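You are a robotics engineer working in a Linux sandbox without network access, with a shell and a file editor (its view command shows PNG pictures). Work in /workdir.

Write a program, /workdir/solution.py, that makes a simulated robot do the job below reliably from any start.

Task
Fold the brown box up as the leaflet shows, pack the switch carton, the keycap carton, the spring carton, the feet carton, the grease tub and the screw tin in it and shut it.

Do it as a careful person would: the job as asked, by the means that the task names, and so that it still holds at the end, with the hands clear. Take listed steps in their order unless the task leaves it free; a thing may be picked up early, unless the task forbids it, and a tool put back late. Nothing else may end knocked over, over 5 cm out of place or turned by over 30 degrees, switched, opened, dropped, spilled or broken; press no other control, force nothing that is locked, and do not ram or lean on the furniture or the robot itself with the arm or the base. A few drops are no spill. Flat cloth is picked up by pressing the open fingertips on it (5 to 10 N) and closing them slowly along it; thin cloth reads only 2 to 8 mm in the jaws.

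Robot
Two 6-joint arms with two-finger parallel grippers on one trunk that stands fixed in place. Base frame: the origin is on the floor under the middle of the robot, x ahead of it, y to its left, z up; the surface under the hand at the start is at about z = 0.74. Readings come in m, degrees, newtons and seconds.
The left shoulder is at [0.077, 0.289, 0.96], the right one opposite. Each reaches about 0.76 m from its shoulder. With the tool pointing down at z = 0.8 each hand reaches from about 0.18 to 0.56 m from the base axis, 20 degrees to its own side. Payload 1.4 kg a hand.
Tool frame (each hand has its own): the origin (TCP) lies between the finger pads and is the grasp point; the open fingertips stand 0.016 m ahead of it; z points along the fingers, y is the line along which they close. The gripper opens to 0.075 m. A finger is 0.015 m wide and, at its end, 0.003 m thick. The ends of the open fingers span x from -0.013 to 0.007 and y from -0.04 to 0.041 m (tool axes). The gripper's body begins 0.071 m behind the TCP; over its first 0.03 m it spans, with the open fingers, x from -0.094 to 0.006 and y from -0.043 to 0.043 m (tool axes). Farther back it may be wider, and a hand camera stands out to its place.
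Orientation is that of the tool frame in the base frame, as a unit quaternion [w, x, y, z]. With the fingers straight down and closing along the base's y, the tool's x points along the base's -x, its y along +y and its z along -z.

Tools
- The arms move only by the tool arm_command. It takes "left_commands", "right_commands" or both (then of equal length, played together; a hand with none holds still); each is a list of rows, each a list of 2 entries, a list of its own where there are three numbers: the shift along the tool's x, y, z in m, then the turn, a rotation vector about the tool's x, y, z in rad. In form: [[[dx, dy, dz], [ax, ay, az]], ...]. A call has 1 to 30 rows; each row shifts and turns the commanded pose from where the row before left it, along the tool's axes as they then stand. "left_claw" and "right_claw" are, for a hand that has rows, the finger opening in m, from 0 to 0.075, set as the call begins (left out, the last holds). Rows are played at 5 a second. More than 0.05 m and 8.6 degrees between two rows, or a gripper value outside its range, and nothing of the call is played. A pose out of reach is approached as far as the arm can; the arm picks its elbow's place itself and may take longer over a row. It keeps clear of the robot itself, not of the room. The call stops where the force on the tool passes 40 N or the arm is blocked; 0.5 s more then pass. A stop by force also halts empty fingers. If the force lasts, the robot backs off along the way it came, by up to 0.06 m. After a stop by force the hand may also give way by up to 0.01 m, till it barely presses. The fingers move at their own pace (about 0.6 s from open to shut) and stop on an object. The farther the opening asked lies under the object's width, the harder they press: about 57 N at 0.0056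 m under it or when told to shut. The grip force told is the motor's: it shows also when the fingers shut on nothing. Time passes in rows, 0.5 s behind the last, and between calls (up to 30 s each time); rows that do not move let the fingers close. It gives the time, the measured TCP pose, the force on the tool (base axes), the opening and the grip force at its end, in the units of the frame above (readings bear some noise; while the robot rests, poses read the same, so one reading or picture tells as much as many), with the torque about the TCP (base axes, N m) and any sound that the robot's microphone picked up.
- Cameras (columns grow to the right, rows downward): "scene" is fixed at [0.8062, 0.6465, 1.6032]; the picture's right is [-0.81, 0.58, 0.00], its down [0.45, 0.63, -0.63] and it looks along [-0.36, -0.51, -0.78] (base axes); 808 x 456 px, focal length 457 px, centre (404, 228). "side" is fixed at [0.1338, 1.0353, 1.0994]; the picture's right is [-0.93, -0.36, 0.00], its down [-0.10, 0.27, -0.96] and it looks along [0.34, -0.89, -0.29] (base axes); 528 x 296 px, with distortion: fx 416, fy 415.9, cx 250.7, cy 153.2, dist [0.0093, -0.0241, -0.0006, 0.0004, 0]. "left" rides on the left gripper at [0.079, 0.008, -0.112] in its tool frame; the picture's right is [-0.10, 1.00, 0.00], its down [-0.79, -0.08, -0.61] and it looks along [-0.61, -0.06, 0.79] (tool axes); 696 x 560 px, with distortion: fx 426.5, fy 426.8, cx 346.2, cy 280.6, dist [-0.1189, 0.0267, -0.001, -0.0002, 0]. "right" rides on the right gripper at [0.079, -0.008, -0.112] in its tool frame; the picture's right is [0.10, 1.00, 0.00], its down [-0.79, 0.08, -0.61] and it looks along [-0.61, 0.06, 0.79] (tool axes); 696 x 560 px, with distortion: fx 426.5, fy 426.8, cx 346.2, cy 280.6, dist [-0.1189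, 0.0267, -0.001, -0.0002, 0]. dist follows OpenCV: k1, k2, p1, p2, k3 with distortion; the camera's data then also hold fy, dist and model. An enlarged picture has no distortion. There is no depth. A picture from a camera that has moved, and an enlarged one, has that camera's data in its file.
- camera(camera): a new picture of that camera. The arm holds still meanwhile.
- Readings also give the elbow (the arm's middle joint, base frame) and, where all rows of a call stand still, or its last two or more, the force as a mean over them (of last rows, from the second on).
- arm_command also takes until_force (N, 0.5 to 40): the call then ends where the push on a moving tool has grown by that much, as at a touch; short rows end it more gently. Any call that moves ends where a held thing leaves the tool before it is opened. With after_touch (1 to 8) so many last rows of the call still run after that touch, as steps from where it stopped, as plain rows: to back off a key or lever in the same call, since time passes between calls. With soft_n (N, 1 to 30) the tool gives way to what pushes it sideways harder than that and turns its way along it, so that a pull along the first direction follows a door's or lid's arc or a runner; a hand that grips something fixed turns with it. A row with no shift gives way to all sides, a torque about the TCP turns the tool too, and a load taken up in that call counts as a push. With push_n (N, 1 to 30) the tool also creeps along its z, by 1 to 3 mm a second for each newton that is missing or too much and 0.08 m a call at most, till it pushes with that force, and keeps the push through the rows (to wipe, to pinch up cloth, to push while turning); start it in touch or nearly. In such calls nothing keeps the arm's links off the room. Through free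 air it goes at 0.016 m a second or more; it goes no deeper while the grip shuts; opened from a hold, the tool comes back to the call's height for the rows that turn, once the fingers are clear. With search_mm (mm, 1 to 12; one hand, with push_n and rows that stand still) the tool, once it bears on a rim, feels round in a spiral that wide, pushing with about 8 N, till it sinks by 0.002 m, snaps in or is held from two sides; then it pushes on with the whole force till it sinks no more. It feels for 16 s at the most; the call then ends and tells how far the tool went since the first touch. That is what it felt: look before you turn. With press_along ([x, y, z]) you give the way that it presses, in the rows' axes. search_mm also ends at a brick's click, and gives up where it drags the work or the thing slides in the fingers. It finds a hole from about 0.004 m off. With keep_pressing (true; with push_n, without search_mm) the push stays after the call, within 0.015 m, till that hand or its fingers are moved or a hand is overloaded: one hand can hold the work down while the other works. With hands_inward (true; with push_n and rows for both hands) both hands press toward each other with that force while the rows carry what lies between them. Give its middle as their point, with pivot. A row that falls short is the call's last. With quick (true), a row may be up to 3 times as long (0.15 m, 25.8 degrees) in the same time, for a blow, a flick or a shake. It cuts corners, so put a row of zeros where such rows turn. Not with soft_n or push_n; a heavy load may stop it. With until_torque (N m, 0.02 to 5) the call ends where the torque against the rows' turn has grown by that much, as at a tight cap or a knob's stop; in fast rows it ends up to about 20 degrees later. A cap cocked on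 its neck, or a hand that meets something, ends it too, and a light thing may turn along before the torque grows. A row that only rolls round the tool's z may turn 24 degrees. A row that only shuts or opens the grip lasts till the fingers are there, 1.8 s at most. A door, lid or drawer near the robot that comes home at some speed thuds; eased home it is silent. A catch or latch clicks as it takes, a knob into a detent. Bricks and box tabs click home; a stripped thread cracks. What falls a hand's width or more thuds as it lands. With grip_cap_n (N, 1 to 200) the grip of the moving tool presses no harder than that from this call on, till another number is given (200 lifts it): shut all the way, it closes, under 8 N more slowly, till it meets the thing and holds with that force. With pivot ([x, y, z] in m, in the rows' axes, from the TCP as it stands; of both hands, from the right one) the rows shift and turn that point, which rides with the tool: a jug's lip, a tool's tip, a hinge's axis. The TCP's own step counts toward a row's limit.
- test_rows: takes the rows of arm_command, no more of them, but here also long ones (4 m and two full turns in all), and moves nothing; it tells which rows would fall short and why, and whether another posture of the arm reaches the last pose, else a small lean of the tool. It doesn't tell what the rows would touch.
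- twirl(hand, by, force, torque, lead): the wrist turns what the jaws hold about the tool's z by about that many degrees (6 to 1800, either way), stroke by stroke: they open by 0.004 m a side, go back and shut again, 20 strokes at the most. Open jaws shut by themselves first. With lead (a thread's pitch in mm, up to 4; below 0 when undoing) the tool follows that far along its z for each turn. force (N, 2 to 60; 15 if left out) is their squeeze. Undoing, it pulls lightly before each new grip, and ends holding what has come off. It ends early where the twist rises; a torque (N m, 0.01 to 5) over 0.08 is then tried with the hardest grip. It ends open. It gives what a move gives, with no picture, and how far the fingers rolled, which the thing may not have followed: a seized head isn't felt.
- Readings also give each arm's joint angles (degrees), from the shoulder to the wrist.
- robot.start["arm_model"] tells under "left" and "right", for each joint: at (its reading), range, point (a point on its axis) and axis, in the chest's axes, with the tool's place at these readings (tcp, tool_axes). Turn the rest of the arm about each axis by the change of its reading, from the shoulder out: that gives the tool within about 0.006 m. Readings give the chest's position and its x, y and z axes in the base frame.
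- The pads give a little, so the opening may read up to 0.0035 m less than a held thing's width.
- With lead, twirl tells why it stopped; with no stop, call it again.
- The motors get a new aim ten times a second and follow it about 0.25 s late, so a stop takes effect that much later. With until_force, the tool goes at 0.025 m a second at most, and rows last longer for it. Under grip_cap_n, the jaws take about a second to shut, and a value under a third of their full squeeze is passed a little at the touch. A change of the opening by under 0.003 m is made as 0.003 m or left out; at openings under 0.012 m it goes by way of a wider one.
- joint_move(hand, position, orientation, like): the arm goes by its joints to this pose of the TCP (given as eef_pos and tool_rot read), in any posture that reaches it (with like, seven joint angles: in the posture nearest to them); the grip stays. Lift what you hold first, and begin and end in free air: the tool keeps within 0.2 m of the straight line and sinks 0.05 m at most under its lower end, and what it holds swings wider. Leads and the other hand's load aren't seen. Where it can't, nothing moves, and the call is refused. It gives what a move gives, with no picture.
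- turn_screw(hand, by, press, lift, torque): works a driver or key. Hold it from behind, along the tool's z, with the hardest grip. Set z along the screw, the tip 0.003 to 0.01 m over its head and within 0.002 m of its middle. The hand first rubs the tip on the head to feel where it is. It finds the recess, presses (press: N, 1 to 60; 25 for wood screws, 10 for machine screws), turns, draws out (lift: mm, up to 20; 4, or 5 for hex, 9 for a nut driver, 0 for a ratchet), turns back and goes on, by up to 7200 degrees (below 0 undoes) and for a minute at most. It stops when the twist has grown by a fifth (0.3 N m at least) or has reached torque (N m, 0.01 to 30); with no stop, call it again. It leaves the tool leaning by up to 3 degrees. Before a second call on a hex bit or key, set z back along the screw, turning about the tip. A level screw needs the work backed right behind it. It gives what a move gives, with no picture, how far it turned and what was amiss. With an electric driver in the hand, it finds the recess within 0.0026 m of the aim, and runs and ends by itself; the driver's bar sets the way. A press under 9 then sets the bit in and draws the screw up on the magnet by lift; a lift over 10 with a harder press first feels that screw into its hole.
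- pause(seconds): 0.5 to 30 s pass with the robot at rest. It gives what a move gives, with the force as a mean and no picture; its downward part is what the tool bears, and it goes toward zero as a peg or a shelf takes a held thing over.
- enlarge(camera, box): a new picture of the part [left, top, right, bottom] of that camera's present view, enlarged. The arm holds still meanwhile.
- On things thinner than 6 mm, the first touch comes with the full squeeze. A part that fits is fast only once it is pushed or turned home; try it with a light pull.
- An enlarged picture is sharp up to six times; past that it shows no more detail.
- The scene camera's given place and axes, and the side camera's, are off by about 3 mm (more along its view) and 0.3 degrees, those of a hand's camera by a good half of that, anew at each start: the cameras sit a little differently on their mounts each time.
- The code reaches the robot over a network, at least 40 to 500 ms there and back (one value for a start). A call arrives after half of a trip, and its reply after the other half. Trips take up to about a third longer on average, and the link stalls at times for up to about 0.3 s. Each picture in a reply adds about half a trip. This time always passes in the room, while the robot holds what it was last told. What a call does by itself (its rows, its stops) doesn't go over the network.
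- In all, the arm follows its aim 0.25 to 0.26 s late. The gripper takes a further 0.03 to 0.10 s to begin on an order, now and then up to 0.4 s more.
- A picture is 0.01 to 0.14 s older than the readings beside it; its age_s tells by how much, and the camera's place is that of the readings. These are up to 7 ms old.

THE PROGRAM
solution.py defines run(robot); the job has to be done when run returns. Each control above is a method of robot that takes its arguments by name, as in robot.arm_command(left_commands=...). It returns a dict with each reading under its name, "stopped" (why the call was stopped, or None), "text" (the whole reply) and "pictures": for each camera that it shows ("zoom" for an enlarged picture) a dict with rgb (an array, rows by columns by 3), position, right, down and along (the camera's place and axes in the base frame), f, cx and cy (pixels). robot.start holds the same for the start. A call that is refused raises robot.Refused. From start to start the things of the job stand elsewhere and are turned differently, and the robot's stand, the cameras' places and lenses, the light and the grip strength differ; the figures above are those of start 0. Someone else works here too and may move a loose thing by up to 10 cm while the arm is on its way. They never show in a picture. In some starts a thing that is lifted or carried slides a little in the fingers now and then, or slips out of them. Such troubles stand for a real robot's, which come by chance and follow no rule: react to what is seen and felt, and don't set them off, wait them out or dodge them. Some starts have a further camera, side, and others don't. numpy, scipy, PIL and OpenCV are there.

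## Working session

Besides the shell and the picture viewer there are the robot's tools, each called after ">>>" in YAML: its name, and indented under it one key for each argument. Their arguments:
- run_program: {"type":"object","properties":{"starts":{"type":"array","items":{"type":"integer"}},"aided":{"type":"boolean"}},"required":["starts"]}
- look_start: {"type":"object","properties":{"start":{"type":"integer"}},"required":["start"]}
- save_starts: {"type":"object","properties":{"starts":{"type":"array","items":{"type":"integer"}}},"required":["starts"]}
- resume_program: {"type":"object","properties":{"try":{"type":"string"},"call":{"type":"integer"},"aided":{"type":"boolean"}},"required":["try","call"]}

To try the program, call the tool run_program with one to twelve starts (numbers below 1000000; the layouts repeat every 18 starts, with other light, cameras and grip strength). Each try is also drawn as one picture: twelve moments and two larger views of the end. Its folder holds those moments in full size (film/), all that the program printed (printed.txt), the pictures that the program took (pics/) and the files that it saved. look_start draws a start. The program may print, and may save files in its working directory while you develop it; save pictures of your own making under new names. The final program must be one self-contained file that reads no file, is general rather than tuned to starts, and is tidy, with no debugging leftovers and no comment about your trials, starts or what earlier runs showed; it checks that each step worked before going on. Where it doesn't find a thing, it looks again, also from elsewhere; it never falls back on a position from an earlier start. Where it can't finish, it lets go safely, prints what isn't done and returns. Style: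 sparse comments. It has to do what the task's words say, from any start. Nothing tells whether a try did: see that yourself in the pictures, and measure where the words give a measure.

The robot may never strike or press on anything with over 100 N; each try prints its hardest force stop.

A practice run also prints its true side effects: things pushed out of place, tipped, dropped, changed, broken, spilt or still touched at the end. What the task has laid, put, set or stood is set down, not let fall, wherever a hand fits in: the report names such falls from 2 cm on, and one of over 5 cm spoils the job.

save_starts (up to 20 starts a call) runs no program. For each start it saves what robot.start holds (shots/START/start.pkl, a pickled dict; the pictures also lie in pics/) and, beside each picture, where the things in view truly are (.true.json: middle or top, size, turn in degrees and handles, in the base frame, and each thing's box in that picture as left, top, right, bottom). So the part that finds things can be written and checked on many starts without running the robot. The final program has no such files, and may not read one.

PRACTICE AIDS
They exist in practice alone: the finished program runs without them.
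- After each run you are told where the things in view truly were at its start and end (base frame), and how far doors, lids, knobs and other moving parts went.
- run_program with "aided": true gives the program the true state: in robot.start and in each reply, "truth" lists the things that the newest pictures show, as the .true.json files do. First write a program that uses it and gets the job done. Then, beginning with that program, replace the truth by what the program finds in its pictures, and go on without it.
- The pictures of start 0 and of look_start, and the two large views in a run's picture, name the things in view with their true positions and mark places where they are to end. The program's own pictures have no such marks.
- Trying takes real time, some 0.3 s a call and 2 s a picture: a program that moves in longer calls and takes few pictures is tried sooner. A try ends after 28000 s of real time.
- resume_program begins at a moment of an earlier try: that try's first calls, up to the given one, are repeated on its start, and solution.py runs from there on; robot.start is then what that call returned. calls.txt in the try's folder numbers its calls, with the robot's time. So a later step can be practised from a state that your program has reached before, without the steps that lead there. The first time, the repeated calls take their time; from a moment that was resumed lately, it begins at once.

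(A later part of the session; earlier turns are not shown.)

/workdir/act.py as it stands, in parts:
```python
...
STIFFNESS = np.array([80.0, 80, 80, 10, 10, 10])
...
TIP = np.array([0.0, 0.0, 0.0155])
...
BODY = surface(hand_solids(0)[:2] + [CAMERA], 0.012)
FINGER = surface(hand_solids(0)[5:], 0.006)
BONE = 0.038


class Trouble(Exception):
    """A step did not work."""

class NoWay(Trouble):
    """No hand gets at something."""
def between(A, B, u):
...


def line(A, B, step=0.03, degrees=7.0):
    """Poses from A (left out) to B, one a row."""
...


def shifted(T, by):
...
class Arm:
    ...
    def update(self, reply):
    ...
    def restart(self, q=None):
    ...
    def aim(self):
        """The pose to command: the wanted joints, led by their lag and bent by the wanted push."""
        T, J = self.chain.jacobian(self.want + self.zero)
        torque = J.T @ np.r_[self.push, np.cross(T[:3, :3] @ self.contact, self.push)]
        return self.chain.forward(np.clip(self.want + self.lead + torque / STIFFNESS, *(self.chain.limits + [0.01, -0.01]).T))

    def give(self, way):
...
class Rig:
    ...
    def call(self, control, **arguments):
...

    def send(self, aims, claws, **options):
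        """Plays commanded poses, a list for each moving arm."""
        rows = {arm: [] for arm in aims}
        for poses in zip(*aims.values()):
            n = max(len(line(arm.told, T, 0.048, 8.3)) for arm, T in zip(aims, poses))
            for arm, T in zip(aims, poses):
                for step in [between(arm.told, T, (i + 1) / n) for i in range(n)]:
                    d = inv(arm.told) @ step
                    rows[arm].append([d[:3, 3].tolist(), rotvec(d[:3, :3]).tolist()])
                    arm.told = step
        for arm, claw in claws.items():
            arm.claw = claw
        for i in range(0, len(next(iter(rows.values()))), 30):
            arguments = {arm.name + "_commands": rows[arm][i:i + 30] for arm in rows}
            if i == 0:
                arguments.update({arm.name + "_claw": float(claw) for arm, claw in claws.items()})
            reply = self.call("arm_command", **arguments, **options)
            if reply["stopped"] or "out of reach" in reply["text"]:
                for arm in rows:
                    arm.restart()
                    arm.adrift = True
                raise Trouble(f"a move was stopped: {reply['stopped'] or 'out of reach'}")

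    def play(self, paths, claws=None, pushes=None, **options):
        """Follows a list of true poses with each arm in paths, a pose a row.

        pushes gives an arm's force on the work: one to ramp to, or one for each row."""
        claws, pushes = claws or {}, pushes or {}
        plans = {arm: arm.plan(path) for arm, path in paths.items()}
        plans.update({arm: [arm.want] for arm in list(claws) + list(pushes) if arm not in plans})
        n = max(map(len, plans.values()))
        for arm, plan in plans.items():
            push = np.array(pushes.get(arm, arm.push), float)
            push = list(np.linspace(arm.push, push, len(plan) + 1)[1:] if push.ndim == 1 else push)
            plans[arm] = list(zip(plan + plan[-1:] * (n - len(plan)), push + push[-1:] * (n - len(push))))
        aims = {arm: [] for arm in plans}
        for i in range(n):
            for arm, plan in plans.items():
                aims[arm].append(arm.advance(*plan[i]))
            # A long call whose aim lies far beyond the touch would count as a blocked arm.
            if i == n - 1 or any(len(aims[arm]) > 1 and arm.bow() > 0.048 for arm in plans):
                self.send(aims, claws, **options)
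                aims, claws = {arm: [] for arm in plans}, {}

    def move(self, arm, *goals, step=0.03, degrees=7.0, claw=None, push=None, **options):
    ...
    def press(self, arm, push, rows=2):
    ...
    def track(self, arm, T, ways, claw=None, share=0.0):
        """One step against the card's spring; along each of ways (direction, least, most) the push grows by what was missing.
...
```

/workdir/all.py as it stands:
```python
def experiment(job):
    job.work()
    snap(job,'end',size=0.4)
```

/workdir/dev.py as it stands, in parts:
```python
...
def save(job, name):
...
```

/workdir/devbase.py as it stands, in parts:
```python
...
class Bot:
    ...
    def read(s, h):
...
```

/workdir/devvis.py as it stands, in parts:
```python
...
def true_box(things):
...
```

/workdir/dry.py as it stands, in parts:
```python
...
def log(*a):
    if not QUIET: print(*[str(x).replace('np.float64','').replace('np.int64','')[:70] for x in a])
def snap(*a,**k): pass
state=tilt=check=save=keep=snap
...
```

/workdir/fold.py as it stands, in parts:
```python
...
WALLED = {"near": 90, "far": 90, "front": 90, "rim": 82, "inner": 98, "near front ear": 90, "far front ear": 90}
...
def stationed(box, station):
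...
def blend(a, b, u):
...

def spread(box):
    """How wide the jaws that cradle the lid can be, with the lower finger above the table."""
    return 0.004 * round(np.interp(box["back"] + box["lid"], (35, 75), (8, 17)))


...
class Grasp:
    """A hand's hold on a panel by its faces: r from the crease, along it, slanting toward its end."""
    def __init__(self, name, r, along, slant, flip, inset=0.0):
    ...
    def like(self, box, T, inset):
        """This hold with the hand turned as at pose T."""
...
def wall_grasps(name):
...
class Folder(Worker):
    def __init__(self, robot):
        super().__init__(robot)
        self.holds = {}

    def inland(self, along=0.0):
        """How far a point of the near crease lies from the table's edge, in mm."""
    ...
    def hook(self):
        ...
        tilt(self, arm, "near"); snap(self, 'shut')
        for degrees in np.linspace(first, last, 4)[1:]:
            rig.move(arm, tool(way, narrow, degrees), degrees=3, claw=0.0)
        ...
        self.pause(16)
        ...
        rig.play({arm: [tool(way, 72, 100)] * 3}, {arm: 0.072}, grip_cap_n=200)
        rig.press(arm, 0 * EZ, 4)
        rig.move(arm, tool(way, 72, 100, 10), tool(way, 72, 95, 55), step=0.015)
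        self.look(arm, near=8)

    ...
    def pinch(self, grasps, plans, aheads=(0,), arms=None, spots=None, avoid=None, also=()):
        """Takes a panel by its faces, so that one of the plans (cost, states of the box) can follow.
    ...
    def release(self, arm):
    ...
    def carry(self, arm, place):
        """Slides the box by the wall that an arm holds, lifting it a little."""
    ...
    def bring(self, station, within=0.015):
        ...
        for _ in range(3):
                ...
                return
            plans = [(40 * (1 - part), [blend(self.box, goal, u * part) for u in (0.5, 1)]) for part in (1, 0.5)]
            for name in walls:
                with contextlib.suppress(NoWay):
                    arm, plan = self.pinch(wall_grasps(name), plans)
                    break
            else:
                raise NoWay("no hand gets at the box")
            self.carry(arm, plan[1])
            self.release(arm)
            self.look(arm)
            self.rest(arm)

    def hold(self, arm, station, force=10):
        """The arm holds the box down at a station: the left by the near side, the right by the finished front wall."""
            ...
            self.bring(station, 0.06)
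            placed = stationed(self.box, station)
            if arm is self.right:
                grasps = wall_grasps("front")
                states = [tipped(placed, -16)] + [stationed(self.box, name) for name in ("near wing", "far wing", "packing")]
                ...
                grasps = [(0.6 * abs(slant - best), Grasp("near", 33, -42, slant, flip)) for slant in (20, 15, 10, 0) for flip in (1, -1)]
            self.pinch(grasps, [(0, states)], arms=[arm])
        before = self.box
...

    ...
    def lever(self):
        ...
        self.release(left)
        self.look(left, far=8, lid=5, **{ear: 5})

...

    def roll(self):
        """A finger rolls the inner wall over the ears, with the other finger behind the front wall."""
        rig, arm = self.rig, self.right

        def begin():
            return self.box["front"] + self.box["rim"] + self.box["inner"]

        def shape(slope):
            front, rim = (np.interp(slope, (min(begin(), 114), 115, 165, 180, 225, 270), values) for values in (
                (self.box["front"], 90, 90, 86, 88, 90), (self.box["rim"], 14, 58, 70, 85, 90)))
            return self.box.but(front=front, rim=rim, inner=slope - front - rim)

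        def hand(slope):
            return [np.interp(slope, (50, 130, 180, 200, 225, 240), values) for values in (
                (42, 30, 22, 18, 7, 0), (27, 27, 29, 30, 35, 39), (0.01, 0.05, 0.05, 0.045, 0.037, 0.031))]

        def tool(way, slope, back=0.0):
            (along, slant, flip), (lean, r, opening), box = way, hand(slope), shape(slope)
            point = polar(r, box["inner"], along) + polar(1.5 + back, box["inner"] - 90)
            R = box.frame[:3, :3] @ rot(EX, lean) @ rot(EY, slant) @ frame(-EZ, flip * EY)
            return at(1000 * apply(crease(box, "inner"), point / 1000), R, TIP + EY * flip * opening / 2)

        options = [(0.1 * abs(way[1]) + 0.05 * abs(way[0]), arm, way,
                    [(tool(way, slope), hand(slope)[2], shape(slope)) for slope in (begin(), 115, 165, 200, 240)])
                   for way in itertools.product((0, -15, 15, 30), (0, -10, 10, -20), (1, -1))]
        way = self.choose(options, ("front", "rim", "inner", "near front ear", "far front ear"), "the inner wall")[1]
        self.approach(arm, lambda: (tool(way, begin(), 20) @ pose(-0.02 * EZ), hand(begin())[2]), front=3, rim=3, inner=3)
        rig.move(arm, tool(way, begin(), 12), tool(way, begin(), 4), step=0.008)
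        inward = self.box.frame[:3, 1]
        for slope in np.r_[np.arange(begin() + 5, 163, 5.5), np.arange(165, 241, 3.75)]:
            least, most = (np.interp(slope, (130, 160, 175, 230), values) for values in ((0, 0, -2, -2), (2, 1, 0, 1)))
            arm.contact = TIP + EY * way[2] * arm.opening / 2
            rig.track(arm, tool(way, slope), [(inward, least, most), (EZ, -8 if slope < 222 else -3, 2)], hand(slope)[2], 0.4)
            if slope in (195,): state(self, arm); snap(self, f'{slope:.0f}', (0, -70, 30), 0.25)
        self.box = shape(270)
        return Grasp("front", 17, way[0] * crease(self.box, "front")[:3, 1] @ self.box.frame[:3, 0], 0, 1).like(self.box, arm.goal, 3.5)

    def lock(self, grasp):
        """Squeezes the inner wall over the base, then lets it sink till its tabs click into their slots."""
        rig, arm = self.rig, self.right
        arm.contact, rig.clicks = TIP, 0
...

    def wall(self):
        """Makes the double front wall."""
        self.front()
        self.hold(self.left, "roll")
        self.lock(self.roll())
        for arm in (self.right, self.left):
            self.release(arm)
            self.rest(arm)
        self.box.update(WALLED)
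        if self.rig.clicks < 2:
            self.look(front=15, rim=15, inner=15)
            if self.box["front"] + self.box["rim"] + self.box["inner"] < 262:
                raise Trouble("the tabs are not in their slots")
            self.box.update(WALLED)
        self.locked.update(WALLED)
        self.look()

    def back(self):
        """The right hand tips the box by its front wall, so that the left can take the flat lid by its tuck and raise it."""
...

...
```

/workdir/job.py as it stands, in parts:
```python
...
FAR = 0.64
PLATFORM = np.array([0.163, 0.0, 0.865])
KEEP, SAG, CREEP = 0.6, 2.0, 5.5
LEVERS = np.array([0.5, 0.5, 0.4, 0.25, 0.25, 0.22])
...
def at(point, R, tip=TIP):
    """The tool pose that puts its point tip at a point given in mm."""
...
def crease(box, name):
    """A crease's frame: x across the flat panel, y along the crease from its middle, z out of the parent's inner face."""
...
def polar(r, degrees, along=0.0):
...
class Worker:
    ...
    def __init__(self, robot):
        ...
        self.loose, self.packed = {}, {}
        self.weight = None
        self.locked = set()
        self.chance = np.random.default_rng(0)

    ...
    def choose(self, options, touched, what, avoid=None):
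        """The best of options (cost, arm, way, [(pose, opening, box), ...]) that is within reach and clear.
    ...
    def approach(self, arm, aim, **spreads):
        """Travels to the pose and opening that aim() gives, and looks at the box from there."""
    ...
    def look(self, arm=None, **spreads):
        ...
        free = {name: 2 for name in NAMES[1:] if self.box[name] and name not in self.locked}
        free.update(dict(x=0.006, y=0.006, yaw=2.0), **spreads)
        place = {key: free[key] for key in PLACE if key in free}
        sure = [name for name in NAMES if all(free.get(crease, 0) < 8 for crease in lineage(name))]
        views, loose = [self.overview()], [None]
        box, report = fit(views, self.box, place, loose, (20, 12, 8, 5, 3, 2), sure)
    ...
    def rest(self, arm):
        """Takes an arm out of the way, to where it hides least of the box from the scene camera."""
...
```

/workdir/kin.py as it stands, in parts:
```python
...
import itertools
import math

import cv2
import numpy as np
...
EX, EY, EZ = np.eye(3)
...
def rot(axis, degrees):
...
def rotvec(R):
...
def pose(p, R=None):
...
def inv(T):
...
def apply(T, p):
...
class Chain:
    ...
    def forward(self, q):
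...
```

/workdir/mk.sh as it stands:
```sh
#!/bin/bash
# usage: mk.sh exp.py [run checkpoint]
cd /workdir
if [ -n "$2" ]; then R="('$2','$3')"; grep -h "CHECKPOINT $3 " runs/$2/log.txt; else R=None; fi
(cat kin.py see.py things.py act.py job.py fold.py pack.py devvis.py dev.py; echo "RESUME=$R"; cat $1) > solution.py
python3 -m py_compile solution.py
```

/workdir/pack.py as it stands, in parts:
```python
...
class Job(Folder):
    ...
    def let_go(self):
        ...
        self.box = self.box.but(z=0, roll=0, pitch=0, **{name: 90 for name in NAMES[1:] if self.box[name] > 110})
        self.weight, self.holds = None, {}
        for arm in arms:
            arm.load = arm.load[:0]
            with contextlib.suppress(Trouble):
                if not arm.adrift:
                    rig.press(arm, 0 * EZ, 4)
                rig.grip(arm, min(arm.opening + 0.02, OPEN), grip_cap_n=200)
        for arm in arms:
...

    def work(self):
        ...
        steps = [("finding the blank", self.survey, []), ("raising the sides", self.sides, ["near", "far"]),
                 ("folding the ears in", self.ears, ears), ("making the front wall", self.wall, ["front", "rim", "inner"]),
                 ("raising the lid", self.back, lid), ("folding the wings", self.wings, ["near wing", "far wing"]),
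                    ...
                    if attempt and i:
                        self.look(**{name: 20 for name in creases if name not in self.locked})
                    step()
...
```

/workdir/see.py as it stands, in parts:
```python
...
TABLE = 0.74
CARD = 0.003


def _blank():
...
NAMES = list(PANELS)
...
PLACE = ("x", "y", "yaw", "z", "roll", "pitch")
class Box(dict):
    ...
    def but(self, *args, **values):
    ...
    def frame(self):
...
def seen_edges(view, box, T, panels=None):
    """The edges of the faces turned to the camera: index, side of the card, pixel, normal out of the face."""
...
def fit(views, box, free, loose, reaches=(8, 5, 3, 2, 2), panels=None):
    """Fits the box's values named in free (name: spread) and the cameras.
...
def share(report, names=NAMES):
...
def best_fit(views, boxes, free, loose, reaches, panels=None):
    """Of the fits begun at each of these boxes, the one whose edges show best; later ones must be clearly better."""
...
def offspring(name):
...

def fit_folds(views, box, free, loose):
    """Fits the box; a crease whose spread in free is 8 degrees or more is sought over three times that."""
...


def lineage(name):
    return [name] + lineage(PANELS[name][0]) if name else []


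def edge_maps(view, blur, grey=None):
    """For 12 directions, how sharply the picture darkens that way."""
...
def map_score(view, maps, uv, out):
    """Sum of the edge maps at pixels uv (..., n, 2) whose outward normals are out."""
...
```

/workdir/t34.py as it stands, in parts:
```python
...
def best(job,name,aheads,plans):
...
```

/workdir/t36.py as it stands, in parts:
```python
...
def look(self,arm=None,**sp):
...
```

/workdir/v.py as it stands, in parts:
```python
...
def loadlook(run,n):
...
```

```bash
cd /workdir && sed -n 68,128p runs/063_start9/log.txt | grep -v -E "^ +(left|right) tip" | cut -c1-200 | sed 's/np.float64//g'; echo; sed -n 112,128p runs/063_start0/log.txt | cut -c1-200
```

```text
look 164 0.82/259 0.69/67 [-2.2  0.2 -0.8] err -9.0 -1.8 -0.3 far=44/45
[7] far 150 | x 0.3987 y 0.2084 yaw -9.6 z 0.742 tilt 0 far=143 fbe=-12 ffe=-12 near=82
look 177 0.81/290 0.59/97 [-1.8  0.6 -0.8] err -8.9 -1.8 -0.4 far=90/88 ffe=-14/-14 fbe=-14/-14
CHECKPOINT 1 call 177
choose the near front ear panel left ((42, (-8.0), (90.0) -0.6 of 135
choose a place to hold the box down right (('inner', 75, -172), 15, np.int64(81),  -4.6 of 496
look 185 0.83/185 0.59/95 [-0.  -1.  -1.2] err -8.9 -2.2 -0.4 nfe=-8/-7
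[8] near front ear 152.0 | x 0.3990 y 0.2099 yaw -9.3 z 0.743 tilt 0 nfe=151 near=81 ffe=-14 nbe=-8
look 197 0.85/169 0.56/158 [-0.7 -0.8  0.1] err -8.5 -2.4 -0.6 nfe=89/90
choose the near back ear panel left ((42, (8.0), (-90.0) -4.1 of 135
look 201 0.88/168 0.87/60 [-0.3 -1.1  1.3] err -8.5 -2.1 -0.7 nbe=-7/-8
[9] near back ear 152.0 | x 0.4011 y 0.2105 yaw -10.1 z 0.742 tilt 0 nbe=151 near=83 ffe=-14 front=-1 nfe=90
look 213 0.85/150 0.55/170 [-0.4 -0.4  1.2] err -8.7 -1.8 -0.5 nbe=91/89
choose the far front ear panel left ((42, (8.0), (-70.0) 8.5 of 90
choose the far front ear panel left ((42, (8.0), (-90.0) 8.8 of 72
choose a place to hold the box down right (('inner', -75, -172), 25, np.int64(68), -7.5 of 513
look 222 0.75/213 0.55/112 [-2.8  0.3  0.4] err -9.1 -1.6 -0.4 ffe=-14/-14
[10] far front ear 152.0 | x 0.4018 y 0.2109 yaw -10.0 z 0.742 tilt 0 ffe=152 far=88 nfe=89 front=-1 fbe=-14
look 234 0.70/210 0.73/101 [-1.7 -0.3 -1.1] err -8.7 -2.8 -0.2 ffe=89/90
choose the far back ear panel left ((42, (-8.0), (80.0) 7.3 of 108
look 237 0.74/280 0.59/140 [-2.3  0.  -1.1] err -9.1 -2.0 -0.3 fbe=-15/-14
[11] far back ear 152.0 | x 0.4007 y 0.2135 yaw -9.3 z 0.744 tilt 1 fbe=151 far=87 inner=1 rim=1 nfe=89 front=-1 back=-1 ffe=90
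look 249 0.68/291 0.64/121 [-1.9 -0.1 -1. ] err -8.5 -2.1 -0.6 fbe=90/88
CHECKPOINT 2 call 253
choose the near panel left ((33, -42, 20, -1), 0, [{'x': 0.385, 'y' -7.3 of 7
look 256 0.71/335 0.60/133 [ 0.  -1.2  0.8] err -9.0 -1.9 -0.7 near=80/83
look 267 0.64/325  err -8.8 -1.2 -0.4 
look 269 0.64/322  err -8.1 -2.5 -0.4 front=-0/0 back=12/10
choose the inner panel right ((30, -20, 15, -1), 20, [{'x': np.float6 4.7 of 224
look 272 0.58/302 0.61/154 [0.8 0.  2.6] err -8.6 -3.4 -0.5 inner=0/0
[12] front up | x 0.3987 y 0.1955 yaw -5.2 z 0.742 tilt 0 inner=1 nbe=89 rim=2 near=80 front=87 nfe=89 ffe=89
look 314 0.64/323  err -9.0 -2.4 -0.5 front=46/49 rim=1/1 inner=7/?
look 323 0.65/323  err -9.7 -1.8 -0.4 
choose the inner wall right (0, -10, 1) -6.5 of 11
look 326 0.56/235 0.68/126 [0.9 0.9 1. ] err -9.7 -1.3 -0.4 front=45/49 rim=1/1 inner=7/0
[13] 195 | x 0.4024 y 0.1177 yaw 2.3 z 0.741 tilt 0 rim=32 inner=50 front=91 nbe=89 near=78 nfe=101 ffe=106
[14] down | x 0.4020 y 0.1200 yaw 3.4 z 0.741 tilt 0 inner=62 rim=28 nbe=89 front=90 near=79 nfe=101 ffe=91 far=87
[15] down | x 0.4020 y 0.1200 yaw 3.4 z 0.741 tilt 0 inner=62 rim=28 nbe=89 front=90 near=79 nfe=101 ffe=91 far=87
[16] down | x 0.4020 y 0.1200 yaw 3.4 z 0.741 tilt 0 inner=62 rim=28 nbe=89 front=90 near=79 nfe=102 ffe=91 far=87
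   TEXT 388 right hand out of reach, approached as far as the arm can: row 1 (row 1: the arm can't take that pose from this posture; short by 0.0 m and 4.0 degrees)

look 286 0.73/315  err -9.7 10.1 1.8 
look 288 0.75/311  err -8.5 11.6 1.8 front=0/-0 back=13/11
choose the inner panel right ((30, 0, 30, -1), 20, [{'x': np.float64( 0.5 of 158
astray {'inner': 10}
look 291 0.76/311 0.33/117 [-0.1  0.2  2.8] err -9.0 10.1 1.8 inner=2/0
     right tip [   1.5 -169.7   16.5] lag [ 1.5 -1.  -2.6] push [0. 0. 0.] F [ 0.4 -1.4 -0.6] open 2.1 grip 56.4
[13] front up | x 0.4021 y 0.1880 yaw -6.0 z 0.742 tilt 0 inner=2 nbe=89 rim=2 near=80 front=86 nfe=90 ffe=90
     left tip [-110.1   43.4   31.4] lag [-2.5  1.4 -0.5] push [  0.   -0.6 -12. ] F [-1.1  3.2 14.1] open 2.1 grip 57.0
     right tip [ 24.8 -80.7  67.6] lag [6.3 0.8 9.7] push [-0.   1.5  0. ] F [ 1.8 -1.5  3.7] open 2.1 grip 57.4
look 333 0.72/311  err -9.8 10.5 1.4 front=46/48 rim=-1/0 inner=5/?
     left tip [-103.4   41.1   34.9] lag [ 3.9 -0.9  2.6] push [-1.3  0.4  1.5] F [-1.2  1.2 -0.5] open 2.1 grip 57.1
look 342 0.68/316  err -7.3 10.4 1.5 
choose the inner wall right (0, -10, 1) -5.0 of 10
look 345 0.67/311 0.63/124 [ 2.2 -1.1  0. ] err -7.4 10.3 1.6 front=47/48 rim=-0/0 inner=5/1
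     right tip [  2.8 -50.   53.6] lag [ 2.8 -1.6  4.6] push [ 0.   0.1 -8. ] F [-1.6 -3.2  9.2] open 47.1 grip 1.1
[14] 195 | x 0.4014 y 0.1074 yaw 0.4 z 0.741 tilt 0 rim=32 inner=68 front=91 nbe=89 near=81 nfe=94 ffe=99
   TEXT 387 stopped in row 1 (right hand): the held thing left the tool; the commanded pose is now the measured one
```

```bash
cd /workdir && python3 - <<'E'
from PIL import Image
a=Image.open('runs/063_start9/shot13.jpg'); b=Image.open('runs/063_start9/shot14.jpg'); c=Image.open('runs/063_start0/shot14.jpg'); d=Image.open('runs/063_start13/shot13.jpg')
print(a.size)
W,H=640,361
o=Image.new('RGB',(2*W,2*H))
for i,im in enumerate((a,b,c,d)): o.paste(im.resize((W,H)),((i%2)*W,(i//2)*H))
o.save('tmp.png')
E
grep -E "^\[1[2-5]\]" runs/063_start13/log.txt | cut -c1-200; sed -n 108,128p runs/063_start9/log.txt | grep tip | cut -c1-200
```

```text
(808, 456)
[12] front up | x 0.3933 y 0.1920 yaw -5.1 z 0.741 tilt 0 inner=1 nbe=90 near=80 rim=2 front=88 nfe=90 ffe=89
[13] 195 | x 0.3966 y 0.1130 yaw 1.7 z 0.741 tilt 0 rim=40 inner=52 front=91 nbe=90 near=81 nfe=97 ffe=107
[14] trouble | x 0.3967 y 0.1135 yaw 1.8 z 0.743 tilt 1 inner=90 rim=32 front=89 nbe=90 near=83 nfe=90 ffe=91
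[15] trouble | x 0.3880 y 0.1892 yaw -5.9 z 0.762 tilt 13 nbe=90 near=80 back=11 nfe=90 front=52 fbe=89 inner=47
     right tip [ -18.7 -168.4   15.9] lag [ 1.3  0.8 -1.6] push [0. 0. 0.] F [-0.3 -2.  -1. ] open 2.0 grip 56.5
     left tip [-109.    44.    32.5] lag [-1.8  2.  -0.7] push [ -0.   -0.6 -12. ] F [-1.1  2.  13.9] open 2.0 grip 56.0
     right tip [ -6.8 -81.   54.6] lag [3.7 0.5 0.3] push [0.  1.5 0. ] F [-1.7 -4.1 -0.4] open 2.0 grip 55.7
     left tip [-106.5   41.4   34.9] lag [ 2.3 -0.6  1.8] push [-1.1  0.6  1.5] F [-0.1  0.7 -0.2] open 2.0 grip 56.0
     right tip [  1.  -49.   58.7] lag [ 1.  -0.6  9.7] push [ 0.   0.2 -8. ] F [-1.6 -3.2 10.4] open 47.2 grip 0.6
     right tip [  7.2 -62.9  59.2] lag [ 7.2 15.1 42.2] push [0. 0. 3.] F [-0.3  0.  10. ] open 0.0 grip 43.0
     right tip [  4.9 -61.8  52.9] lag [ 4.9 16.2 35.9] push [  0.   0. -18.] F [-2.3 -0.2 25.4] open 0.0 grip 43.4
     right tip [  4.7 -62.   52.3] lag [ 4.7 16.  35.3] push [  0.   0. -18.] F [-1.8 -0.6 25.4] open 0.0 grip 43.0
     right tip [  5.6 -61.4  53.1] lag [ 5.6 16.6 36.1] push [  0.   0. -18.] F [-2.2  0.1 25.3] open 0.0 grip 42.6
```

View /workdir/tmp.png

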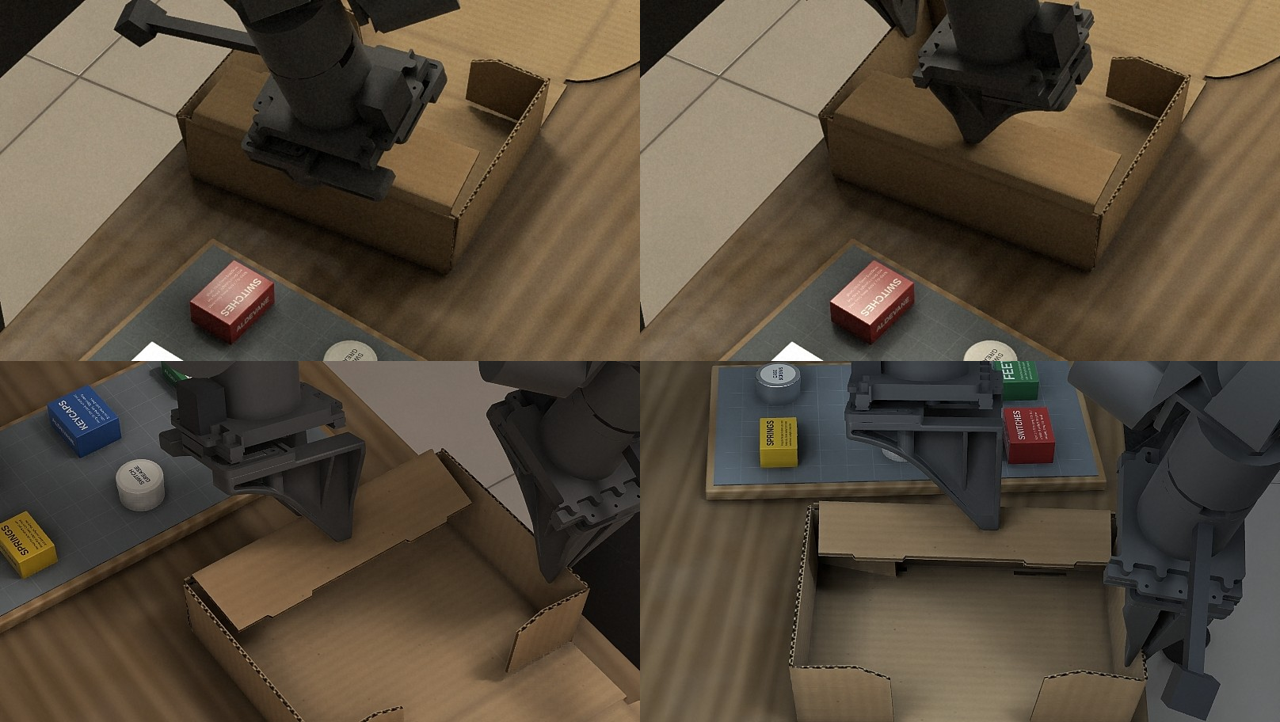

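```bash
cd /workdir && python3 - <<'E'
import re
def sub(f,a,b,n=1):
    s=open(f).read(); assert s.count(a)>=1,(f,a); open(f,'w').write(s.replace(a,b) if n==0 else s.replace(a,b,n))
sub('kin.py','import math\n','import math\nimport re\n')
s=open('act.py').read()
a=s.index('    def send(self'); b=s.index('    def play(self')
s=s[:a]+'''    def send(self, aims, claws, **options):
        """Plays commanded poses, a list for each moving arm."""
        for arm, claw in claws.items():
            arm.claw = claw
        arguments = {arm.name + "_claw": float(claw) for arm, claw in claws.items()}
        aims = list(zip(*[[(arm, T) for T in poses] for arm, poses in aims.items()]))
        while aims:
            rows, reached = {arm: [] for arm, _ in aims[0]}, []
            while aims and len(reached) < 30:
                n = max(len(line(arm.told, T, 0.048, 8.3)) for arm, T in aims[0])
                reached.append([(arm, between(arm.told, T, 1 / n)) for arm, T in aims[0]])
                for arm, T in reached[-1]:
                    d, arm.told = inv(arm.told) @ T, T
                    rows[arm].append([d[:3, 3].tolist(), rotvec(d[:3, :3]).tolist()])
                del aims[:n == 1]
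            reply = self.call("arm_command", **{arm.name + "_commands": rows[arm] for arm in rows}, **arguments, **options)
            arguments = {}
            short = [max(float(m) / 0.012, float(degrees) / 6) for m, degrees in re.findall(SHORTFALL, reply["text"])]
            parted = re.search(PARTING, reply["stopped"] or "")
            # Open jaws that only lean on the card may lose touch with it for a moment.
            harmless = parted and self.arms[parted[2]].claw > 0
            for arm in rows:
                arm.adrift |= bool(reply["stopped"] or short)
                if harmless:
                    arm.told = arm.chain.forward(arm.q)
                elif reply["stopped"] or max(short, default=0) > 1:
                    arm.restart()
            if harmless:
                aims = reached[min(int(parted[1]), len(reached)) - 1:] + aims
            elif reply["stopped"] or max(short, default=0) > 1:
                raise Trouble(f"a move was stopped: {reply['stopped'] or 'out of reach'}")

'''+s[b:]
s=s.replace('BONE = 0.038\n','''BONE = 0.038
PLATFORM = np.array([0.163, 0.0, 0.865])
SHORTFALL = r"short by ([\\d.]+) m and ([\\d.]+) degrees"
PARTING = r"row (\\d+) \\((\\w+) hand\\): the held thing left"
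''')
s=s.replace('''        return self.chain.forward(np.clip(self.want + self.lead + torque / STIFFNESS, *(self.chain.limits + [0.01, -0.01]).T))
''','''        T = self.chain.forward(np.clip(self.want + self.lead + torque / STIFFNESS, *(self.chain.limits + [0.01, -0.01]).T))
        clear = apply(T, BODY) - PLATFORM
        return shifted(T, -EX * min(0, 0.003 + clear[clear[:, 2] < 0, 0].min(initial=0)))
''')
open('act.py','w').write(s)
sub('job.py','PLATFORM = np.array([0.163, 0.0, 0.865])\n','')
sub('job.py','        self.weight = None\n        self.locked','        self.weight, self.holds = None, {}\n        self.locked')
sub('job.py','''        free.update(dict(x=0.006, y=0.006, yaw=2.0), **spreads)
''','''        free.update(dict(x=0.006, y=0.006, yaw=2.0), **spreads)
        for grasp in self.holds.values():
            free.pop(grasp.name, None)
''')
sub('fold.py','''    def __init__(self, robot):
        super().__init__(robot)
        self.holds = {}

''','')
sub('pack.py','''                if not arm.adrift:
                    rig.press(arm, 0 * EZ, 4)
''','''                rig.press(arm, 0 * EZ, 4)
''')
s=open('see.py').read()
a=s.index('def fit_folds('); b=s.index('def lineage(')
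s=s[:a]+'''def likely(view, box, name, shown):
    """Of all the states that a crease and those in a row with it can have, the few that suit a picture best."""
    if name == "front":
        boxes = [box.but(front=a, rim=part * b, inner=b - part * b)
                 for a in range(0, 91, 5) for b in range(0, min(20 + 2 * a, 181), 6) for part in (0.15, 0.45)]
    elif name == "back":
        boxes = [box.but(back=a, lid=b) for a in range(0, 91, 5) for b in range(0, 91, 4)]
    else:
        boxes = [box.but({name: a}) for a in range(-16, 105, 4)]
    maps, scores = edge_maps(view, 3), []
    for box in boxes:
        uv, out = seen_edges(view, box, view.T, shown)[2:]
        scores.append(0.25 * len(uv) - map_score(view, maps, uv, out))
    return [boxes[i] for i in np.argsort(scores)[:12]]


def fit_folds(views, box, free, loose):
    """Fits the box; a crease whose spread in free is 8 degrees or more is sought over three times that, from LOST on everywhere."""
    unsure = [name for name in NAMES if free.get(name, 0) >= 8]
    starts = [view.T for view in views]
    for i, name in enumerate(unsure):
        later = [other for other in unsure[i + 1:] if free[name] >= LOST or other not in offspring(name)]
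        shown = [panel for panel in NAMES if not set(later) & set(lineage(panel))]
        boxes = [box.but({name: box[name] + by}) for by in sorted(np.arange(-3, 3.1, 0.75) * free[name], key=abs)]
        box = best_fit(views, boxes if free[name] < LOST else likely(views[0], box, name, shown),
                       {key: min(spread, 4) for key, spread in free.items() if key in PLACE or key in shown}, loose, (12, 7, 4, 2), shown)[0]
        for view, T in zip(views, starts):
            view.T = T
    return fit(views, box, {key: min(spread, 4) for key, spread in free.items()}, loose, (12, 8, 5, 3, 2, 2))


'''+s[b:]
s=s.replace('CARD = 0.003\n','CARD = 0.003\nLOST = 30\n',1)
open('see.py','w').write(s)
E
cat > t51.py <<'E'
from v import *
import time,re
runs=sys.argv[1:]
for spec in runs:
    run,n,name=spec.split(':')
    views,box,d=loadlook(run,n); tb=true_box(d['truth'])
    chain={'front':['front','rim','inner'],'back':['back','lid','tuck']}.get(name,[name])
    free={k:2 for k in NAMES[1:] if box[k]}; free.update(x=.006,y=.006,yaw=2); free.update({k:4 for k in chain}); free[name]=LOST
    if name=='back': free['tuck']=LOST
    t=time.time()
    b,rep=fit_folds(views[:1],box.but({k:33 for k in chain}),free,[None])
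    print(spec,' '.join(f"{k}={b[k]:.0f}/{tb[k]:.0f}{'' if k in tb.known else '?'}(was {box[k]:.0f})" for k in chain),f'{share(rep):.2f} {time.time()-t:.1f}s')
E
ls runs/063_start0/look3[3-9]* runs/063_start0/look4* runs/063_start9/look3[89]* runs/063_start9/look4* runs/063_start13/look3[6-9]* | sed 's/runs.//; s/.look/:/; s/.pkl/:front/' | tr '\n' ' ' > specs; python3 t51.py $(cat specs | cut -d' ' -f1-24)
```

```text
063_start0:333:front front=46/48(was 46) rim=2/0(was -1) inner=2/0?(was 5) 0.72 2.3s
063_start0:342:front front=46/48(was 46) rim=0/0(was -1) inner=4/0?(was 5) 0.71 2.2s
063_start0:345:front front=49/48(was 47) rim=-0/0(was -0) inner=-0/1(was 5) 0.74 2.1s
063_start0:398:front front=43/43(was 99) rim=32/11(was -25) inner=39/62(was 25) 0.67 2.1s
063_start0:401:front front=45/43(was 99) rim=31/0?(was -25) inner=37/0?(was 25) 0.65 2.1s
063_start0:412:front front=36/43(was 99) rim=36/0?(was -26) inner=44/62(was 24) 0.63 2.1s
063_start0:415:front front=45/43(was 99) rim=11/11(was -26) inner=57/62(was 24) 0.63 2.1s
063_start0:476:front front=55/0?(was 71) rim=32/13(was 109) inner=40/75(was 148) 0.62 2.2s
063_start0:477:front front=50/0?(was 90) rim=35/13(was 82) inner=43/75(was 98) 0.55 2.4s
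063_start0:48:front front=-0/0(was 0) rim=0/0(was 0) inner=5/0?(was 0) 0.80 2.1s
063_start0:480:front front=49/22(was 91) rim=35/13(was 82) inner=43/75(was 98) 0.59 2.1s
063_start0:492:front front=28/0?(was 91) rim=13/13(was 82) inner=68/75(was 98) 0.61 2.2s
063_start0:495:front front=49/22(was 91) rim=35/13(was 82) inner=44/75(was 98) 0.62 2.1s
063_start13:374:front front=55/53(was -10) rim=38/24(was -1) inner=47/47(was 9) 0.85 2.0s
063_start13:378:front front=56/53(was -10) rim=38/24(was -1) inner=47/47(was 9) 0.85 2.2s
063_start13:392:front front=75/52(was -12) rim=17/24(was -2) inner=20/47(was 8) 0.84 2.1s
063_start13:398:front front=59/0?(was -12) rim=9/0?(was -2) inner=52/47(was 8) 0.83 2.2s
063_start9:399:front front=35/0?(was 96) rim=6/18(was 103) inner=23/36(was 149) 0.61 2.1s
063_start9:402:front front=36/0?(was 96) rim=5/0?(was 104) inner=22/36(was 150) 0.57 2.2s
063_start9:413:front front=37/52(was 96) rim=13/0?(was 104) inner=15/36(was 150) 0.56 2.2s
063_start9:416:front front=38/51(was 97) rim=5/21(was 103) inner=21/38(was 149) 0.69 2.0s
063_start9:466:front front=27/0?(was 46) rim=8/18(was 77) inner=42/36(was 104) 0.63 2.1s
063_start9:475:front front=38/0?(was 47) rim=12/18(was 77) inner=14/36(was 104) 0.64 2.2s
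063_start9:478:front front=30/58(was 47) rim=19/0?(was 77) inner=22/36(was 104) 0.60 2.1s
```

```bash
cd /workdir && python3 - <<'E'
def sub(f,a,b,n=1):
    s=open(f).read(); assert s.count(a)>=1,(f,a); open(f,'w').write(s.replace(a,b) if n==0 else s.replace(a,b,n))
sub('see.py','''        boxes = [box.but(front=a, rim=part * b, inner=b - part * b)
                 for a in range(0, 91, 5) for b in range(0, min(20 + 2 * a, 181), 6) for part in (0.15, 0.45)]
''','''        rims = {b: np.interp(b, (0, 140, 180), (0, 36, 82)) for b in range(0, 181, 5)}
        boxes = [box.but(front=a, rim=rim, inner=b - rim) for a in range(0, 91, 3) for b, rim in rims.items() if b <= 20 + 2 * a]
''')
# squaring
sub('fold.py','''def spread(box):''','''def squared(box, name):
    return box.but({name: max(box[name], 91)}) if name in ("near", "far") else box


def slope(box):
    return box["front"] + box["rim"] + box["inner"]


def spread(box):''')
sub('fold.py','''            plans = [(40 * (1 - part), [blend(self.box, goal, u * part) for u in (0.5, 1)]) for part in (1, 0.5)]
            for name in walls:
                with contextlib.suppress(NoWay):
                    arm, plan = self.pinch(wall_grasps(name), plans)
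                    break
            else:
                raise NoWay("no hand gets at the box")
            self.carry(arm, plan[1])
            self.release(arm)
            self.look(arm)
''','''            for name in walls:
                plans = [(40 * (1 - part), [squared(blend(self.box, goal, u * part), name) for u in (0.5, 1)]) for part in (1, 0.5)]
                with contextlib.suppress(NoWay):
                    arm, plan = self.pinch(wall_grasps(name), plans, [squared(self.box, name)[name] - self.box[name]])
                    break
            else:
                raise NoWay("no hand gets at the box")
            self.carry(arm, plan[1])
            self.release(arm)
            self.look(arm, **({} if name in self.locked else {name: 5}))
''')
sub('fold.py','''            placed = stationed(self.box, station)
            if arm is self.right:
''','''            name = "front" if arm is self.right else "near"
            placed = squared(stationed(self.box, station), name)
            if arm is self.right:
''')
sub('fold.py','''            self.pinch(grasps, [(0, states)], arms=[arm])''','''            self.pinch(grasps, [(0, states)], [placed[name] - self.box[name]], [arm])''')
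sub('fold.py','self.look(left, far=8, lid=5, **{ear: 5})','self.look(left, near=5, far=8, lid=5, **{ear: 5})')
s=open('fold.py').read()
a=s.index('    def roll(self)'); b=s.index('    def lock(self')
s=s[:a]+'''    def roll(self):
        """A finger rolls the inner wall over the ears, with the other finger behind the front wall."""
        rig, arm = self.rig, self.right

        def shape(angle):
            first = self.box
            upright = first.but(front=90, rim=first["rim"] + 14, inner=first["inner"] + 8)
            marks = [first, upright] + [first.but(front=front, rim=rim, inner=total - front - rim) for total, front, rim in (
                (165, 90, 58), (180, 86, 70), (225, 88, 85), (270, 90, 90)) if total > slope(upright)]
            front, rim = (np.interp(angle, list(map(slope, marks)), [mark[name] for mark in marks]) for name in ("front", "rim"))
            return first.but(front=front, rim=rim, inner=angle - front - rim)

        def hand(angle):
            return [np.interp(angle, (50, 130, 180, 200, 225, 240), values) for values in (
                (42, 30, 22, 18, 7, 0), (27, 27, 29, 30, 35, 39), (0.01, 0.05, 0.05, 0.045, 0.037, 0.031))]

        def tool(way, angle=0.0, back=0.0):
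            angle = max(angle, slope(self.box))
            (along, slant, flip), (lean, r, opening), box = way, hand(angle), shape(angle)
            point = polar(r, box["inner"], along) + polar(1.5 + back, box["inner"] - 90)
            R = box.frame[:3, :3] @ rot(EX, lean) @ rot(EY, slant) @ frame(-EZ, flip * EY)
            return at(1000 * apply(crease(box, "inner"), point / 1000), R, TIP + EY * flip * opening / 2)

        angles = np.maximum((0, 115, 165, 200, 240), slope(self.box))
        options = [(0.1 * abs(way[1]) + 0.05 * abs(way[0]), arm, way, [(tool(way, a), hand(a)[2], shape(a)) for a in angles])
                   for way in itertools.product((0, -15, 15, 30), (0, -10, 10, -20), (1, -1))]
        way = self.choose(options, ("front", "rim", "inner", "near front ear", "far front ear"), "the inner wall")[1]
        self.approach(arm, lambda: (tool(way, back=20) @ pose(-0.02 * EZ), hand(slope(self.box))[2]), front=4, rim=3, inner=4)
        rig.move(arm, tool(way, back=12), tool(way, back=4), step=0.008)
        inward = self.box.frame[:3, 1]
        for angle in np.r_[np.arange(0, 163, 5.5), np.arange(165, 241, 3.75)]:
            if angle > slope(self.box) + 2:
                least, most = (np.interp(angle, (130, 160, 175, 230), values) for values in ((0, 0, -2, -2), (2, 1, 0, 1)))
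                arm.contact = TIP + EY * way[2] * arm.opening / 2
                rig.track(arm, tool(way, angle), [(inward, least, most), (EZ, -8 if angle < 222 else -3, 2)], hand(angle)[2], 0.4)
                if angle in (195, 225): state(self, arm); snap(self, f'{angle:.0f}', (0, -70, 30), 0.25)
        state(self, arm)
        if (arm.now - arm.goal)[2, 3] > 0.02:
            raise Trouble("the inner wall doesn't go down")
        self.box = shape(270)
        return Grasp("front", 17, way[0] * crease(self.box, "front")[:3, 1] @ self.box.frame[:3, 0], 0, 1).like(self.box, arm.goal, 3.5)

'''+s[b:]
a=s.index('    def wall(self)'); b=s.index('    def back(self')
s=s[:a]+'''    def wall(self):
        """Makes the double front wall."""
        if slope(self.box) < 255:
            self.front()
            self.hold(self.left, "roll")
            self.lock(self.roll())
            for arm in (self.right, self.left):
                self.release(arm)
                self.rest(arm)
            if self.rig.clicks < 2:
                self.look(front=LOST, rim=4, inner=4)
                if self.box["front"] < 80 or slope(self.box) < 255:
                    raise Trouble("the tabs are not in their slots")
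        self.box.update(WALLED)
        self.locked.update(WALLED)
        self.look()

'''+s[b:]
open('fold.py','w').write(s)
sub('pack.py','''self.look(**{name: 20 for name in creases if name not in self.locked})''','''self.look(**{name: 4 if name in ("rim", "inner", "lid") else LOST for name in creases if name not in self.locked})''')
sub('pack.py','("making the front wall", self.wall, ["front", "rim", "inner"])','("making the front wall", self.wall, ["near", "front", "rim", "inner"])')
E
cat d.py | head -40; ./mk.sh all.py 063_start9 2
```

```text
from dry import *
exec(open(sys.argv[1]).read())
job=load(sys.argv[2],sys.argv[3])
try: experiment(job)
except Trouble as e: print('TROUBLE',e)
CHECKPOINT 2 call 253
```

>>> resume_program:
  try: "063_start9"
  call: 253
  aided: true

```text
start 9: the program ran to its end; ended at 1215 s after 361 calls; force stops 0; side effects: none; picture: runs/065_start9/film.png
truly, at the start (base frame, m): brown box middle [0.442, 0.219, 0.741], turned 29.0 degrees; switch carton middle [0.405, -0.07, 0.762], turned -97.0 degrees; brown box inside top [0.441, 0.22, 0.743], turned 29.0 degrees; keycap carton middle [0.49, -0.16, 0.763], turned -97.0 degrees; spring carton middle [0.594, -0.091, 0.761], turned -97.0 degrees; feet carton middle [0.396, -0.149, 0.761], turned -97.0 degrees; grease tub middle [0.499, -0.081, 0.762], turned -97.0 degrees; screw tin middle [0.584, -0.171, 0.761], turned -97.0 degrees; brown box left side middle [0.331, 0.156, 0.741], turned to 0.0 degrees (shut 90.0, open 0.0); brown box left front ear middle [0.384, 0.062, 0.741], turned to -0.0 degrees (shut 90.0, open 0.0); brown box left back ear middle [0.278, 0.249, 0.741], turned to 0.0 degrees (shut 90.0, open 0.0); brown box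 front wall middle [0.495, 0.125, 0.741], turned to -0.0 degrees (shut 90.0, open 0.0); brown box back wall middle [0.389, 0.313, 0.741], turned to -0.0 degrees (shut 90.0, open 0.0); brown box wall top middle [0.51, 0.099, 0.741], turned to -0.0 degrees (shut 90.0, open 0.0); brown box inner wall middle [0.525, 0.073, 0.741], turned to -0.0 degrees (shut 90.0, open 0.0); brown box left lid wing middle [0.234, 0.348, 0.741], turned to 0.0 degrees (shut 90.0, open 0.0)
truly, at the end (base frame, m): brown box middle [0.47, 0.102, 0.741], turned 16.0 degrees; switch carton middle [0.405, -0.07, 0.762], turned -97.0 degrees; brown box inside top [0.47, 0.104, 0.743], turned 16.0 degrees; keycap carton middle [0.49, -0.16, 0.763], turned -97.0 degrees; spring carton middle [0.594, -0.091, 0.761], turned -97.0 degrees; feet carton middle [0.396, -0.149, 0.761], turned -97.0 degrees; grease tub middle [0.499, -0.081, 0.762], turned -97.0 degrees; screw tin middle [0.584, -0.171, 0.761], turned -97.0 degrees; brown box lid flap middle [0.405, 0.326, 0.908], turned to 1.2 degrees (shut 90.0, open 0.0); brown box left lid wing middle [0.308, 0.237, 0.833], turned to 1.4 degrees (shut 90.0, open 0.0); brown box lid middle [0.422, 0.269, 0.83], turned to 20.8 degrees (shut 90.0, open 0.0); spare parts board middle [0.495, -0.12, 0.746], turned -97.0 degrees; brown box left front ear middle [0.423, 0.007, 0.767], turned to 89.6 degrees (shut 90.0, open 0.0); brown box right lid wing middle [0.534, 0.303, 0.833], turned to 0.4 degrees (shut 90.0, open 0.0); brown box wall top middle [0.492, 0.027, 0.795], turned to 83.7 degrees (shut 90.0, open 0.0); brown box back wall middle [0.441, 0.202, 0.755], turned to 31.6 degrees (shut 90.0, open 0.0)
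truly, parts that move: brown box left side turns from 90 (shut) to 0 (open) degrees: 0 at the start, 0 to 144.3 on the way, 91.2 at the end; brown box left front ear turns from 90 (shut) to 0 (open) degrees: -0 at the start, -18.7 to 151.7 on the way, 89.6 at the end; brown box left back ear turns from 90 (shut) to 0 (open) degrees: 0 at the start, -19 to 151.5 on the way, 89.8 at the end; brown box front wall turns from 90 (shut) to 0 (open) degrees: -0 at the start, -2.6 to 90.5 on the way, 89.5 at the end; brown box back wall turns from 90 (shut) to 0 (open) degrees: -0 at the start, -1.4 to 31.6 on the way, 31.6 at the end; brown box wall top turns from 90 (shut) to 0 (open) degrees: -0 at the start, -0.2 to 97.2 on the way, 83.7 at the end; brown box inner wall turns from 90 (shut) to 0 (open) degrees: -0 at the start, -0 to 112 on the way, 95.5 at the end; brown box left lid wing turns from 90 (shut) to 0 (open) degrees: 0 at the start, 0 to 1.5 on the way, 1.4 at the end
Trouble making the front wall: the tabs are not in their slots.
Trouble folding the wings: the left hand has no hold on the near wing panel.
Trouble folding the wings: the left hand has no hold on the near wing panel.
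Trouble folding the wings: the left hand has no hold on the near wing panel.
Trouble folding the wings: the right hand has no hold on the front panel.
Trouble folding the wings: the box doesn't look as expected.
Not done: folding the wings, folding the tuck, packing the switch carton, packing the keycap carton, packing the spring carton, packing the feet carton, packing the grease tub, packing the screw tin, shutting the box.
```

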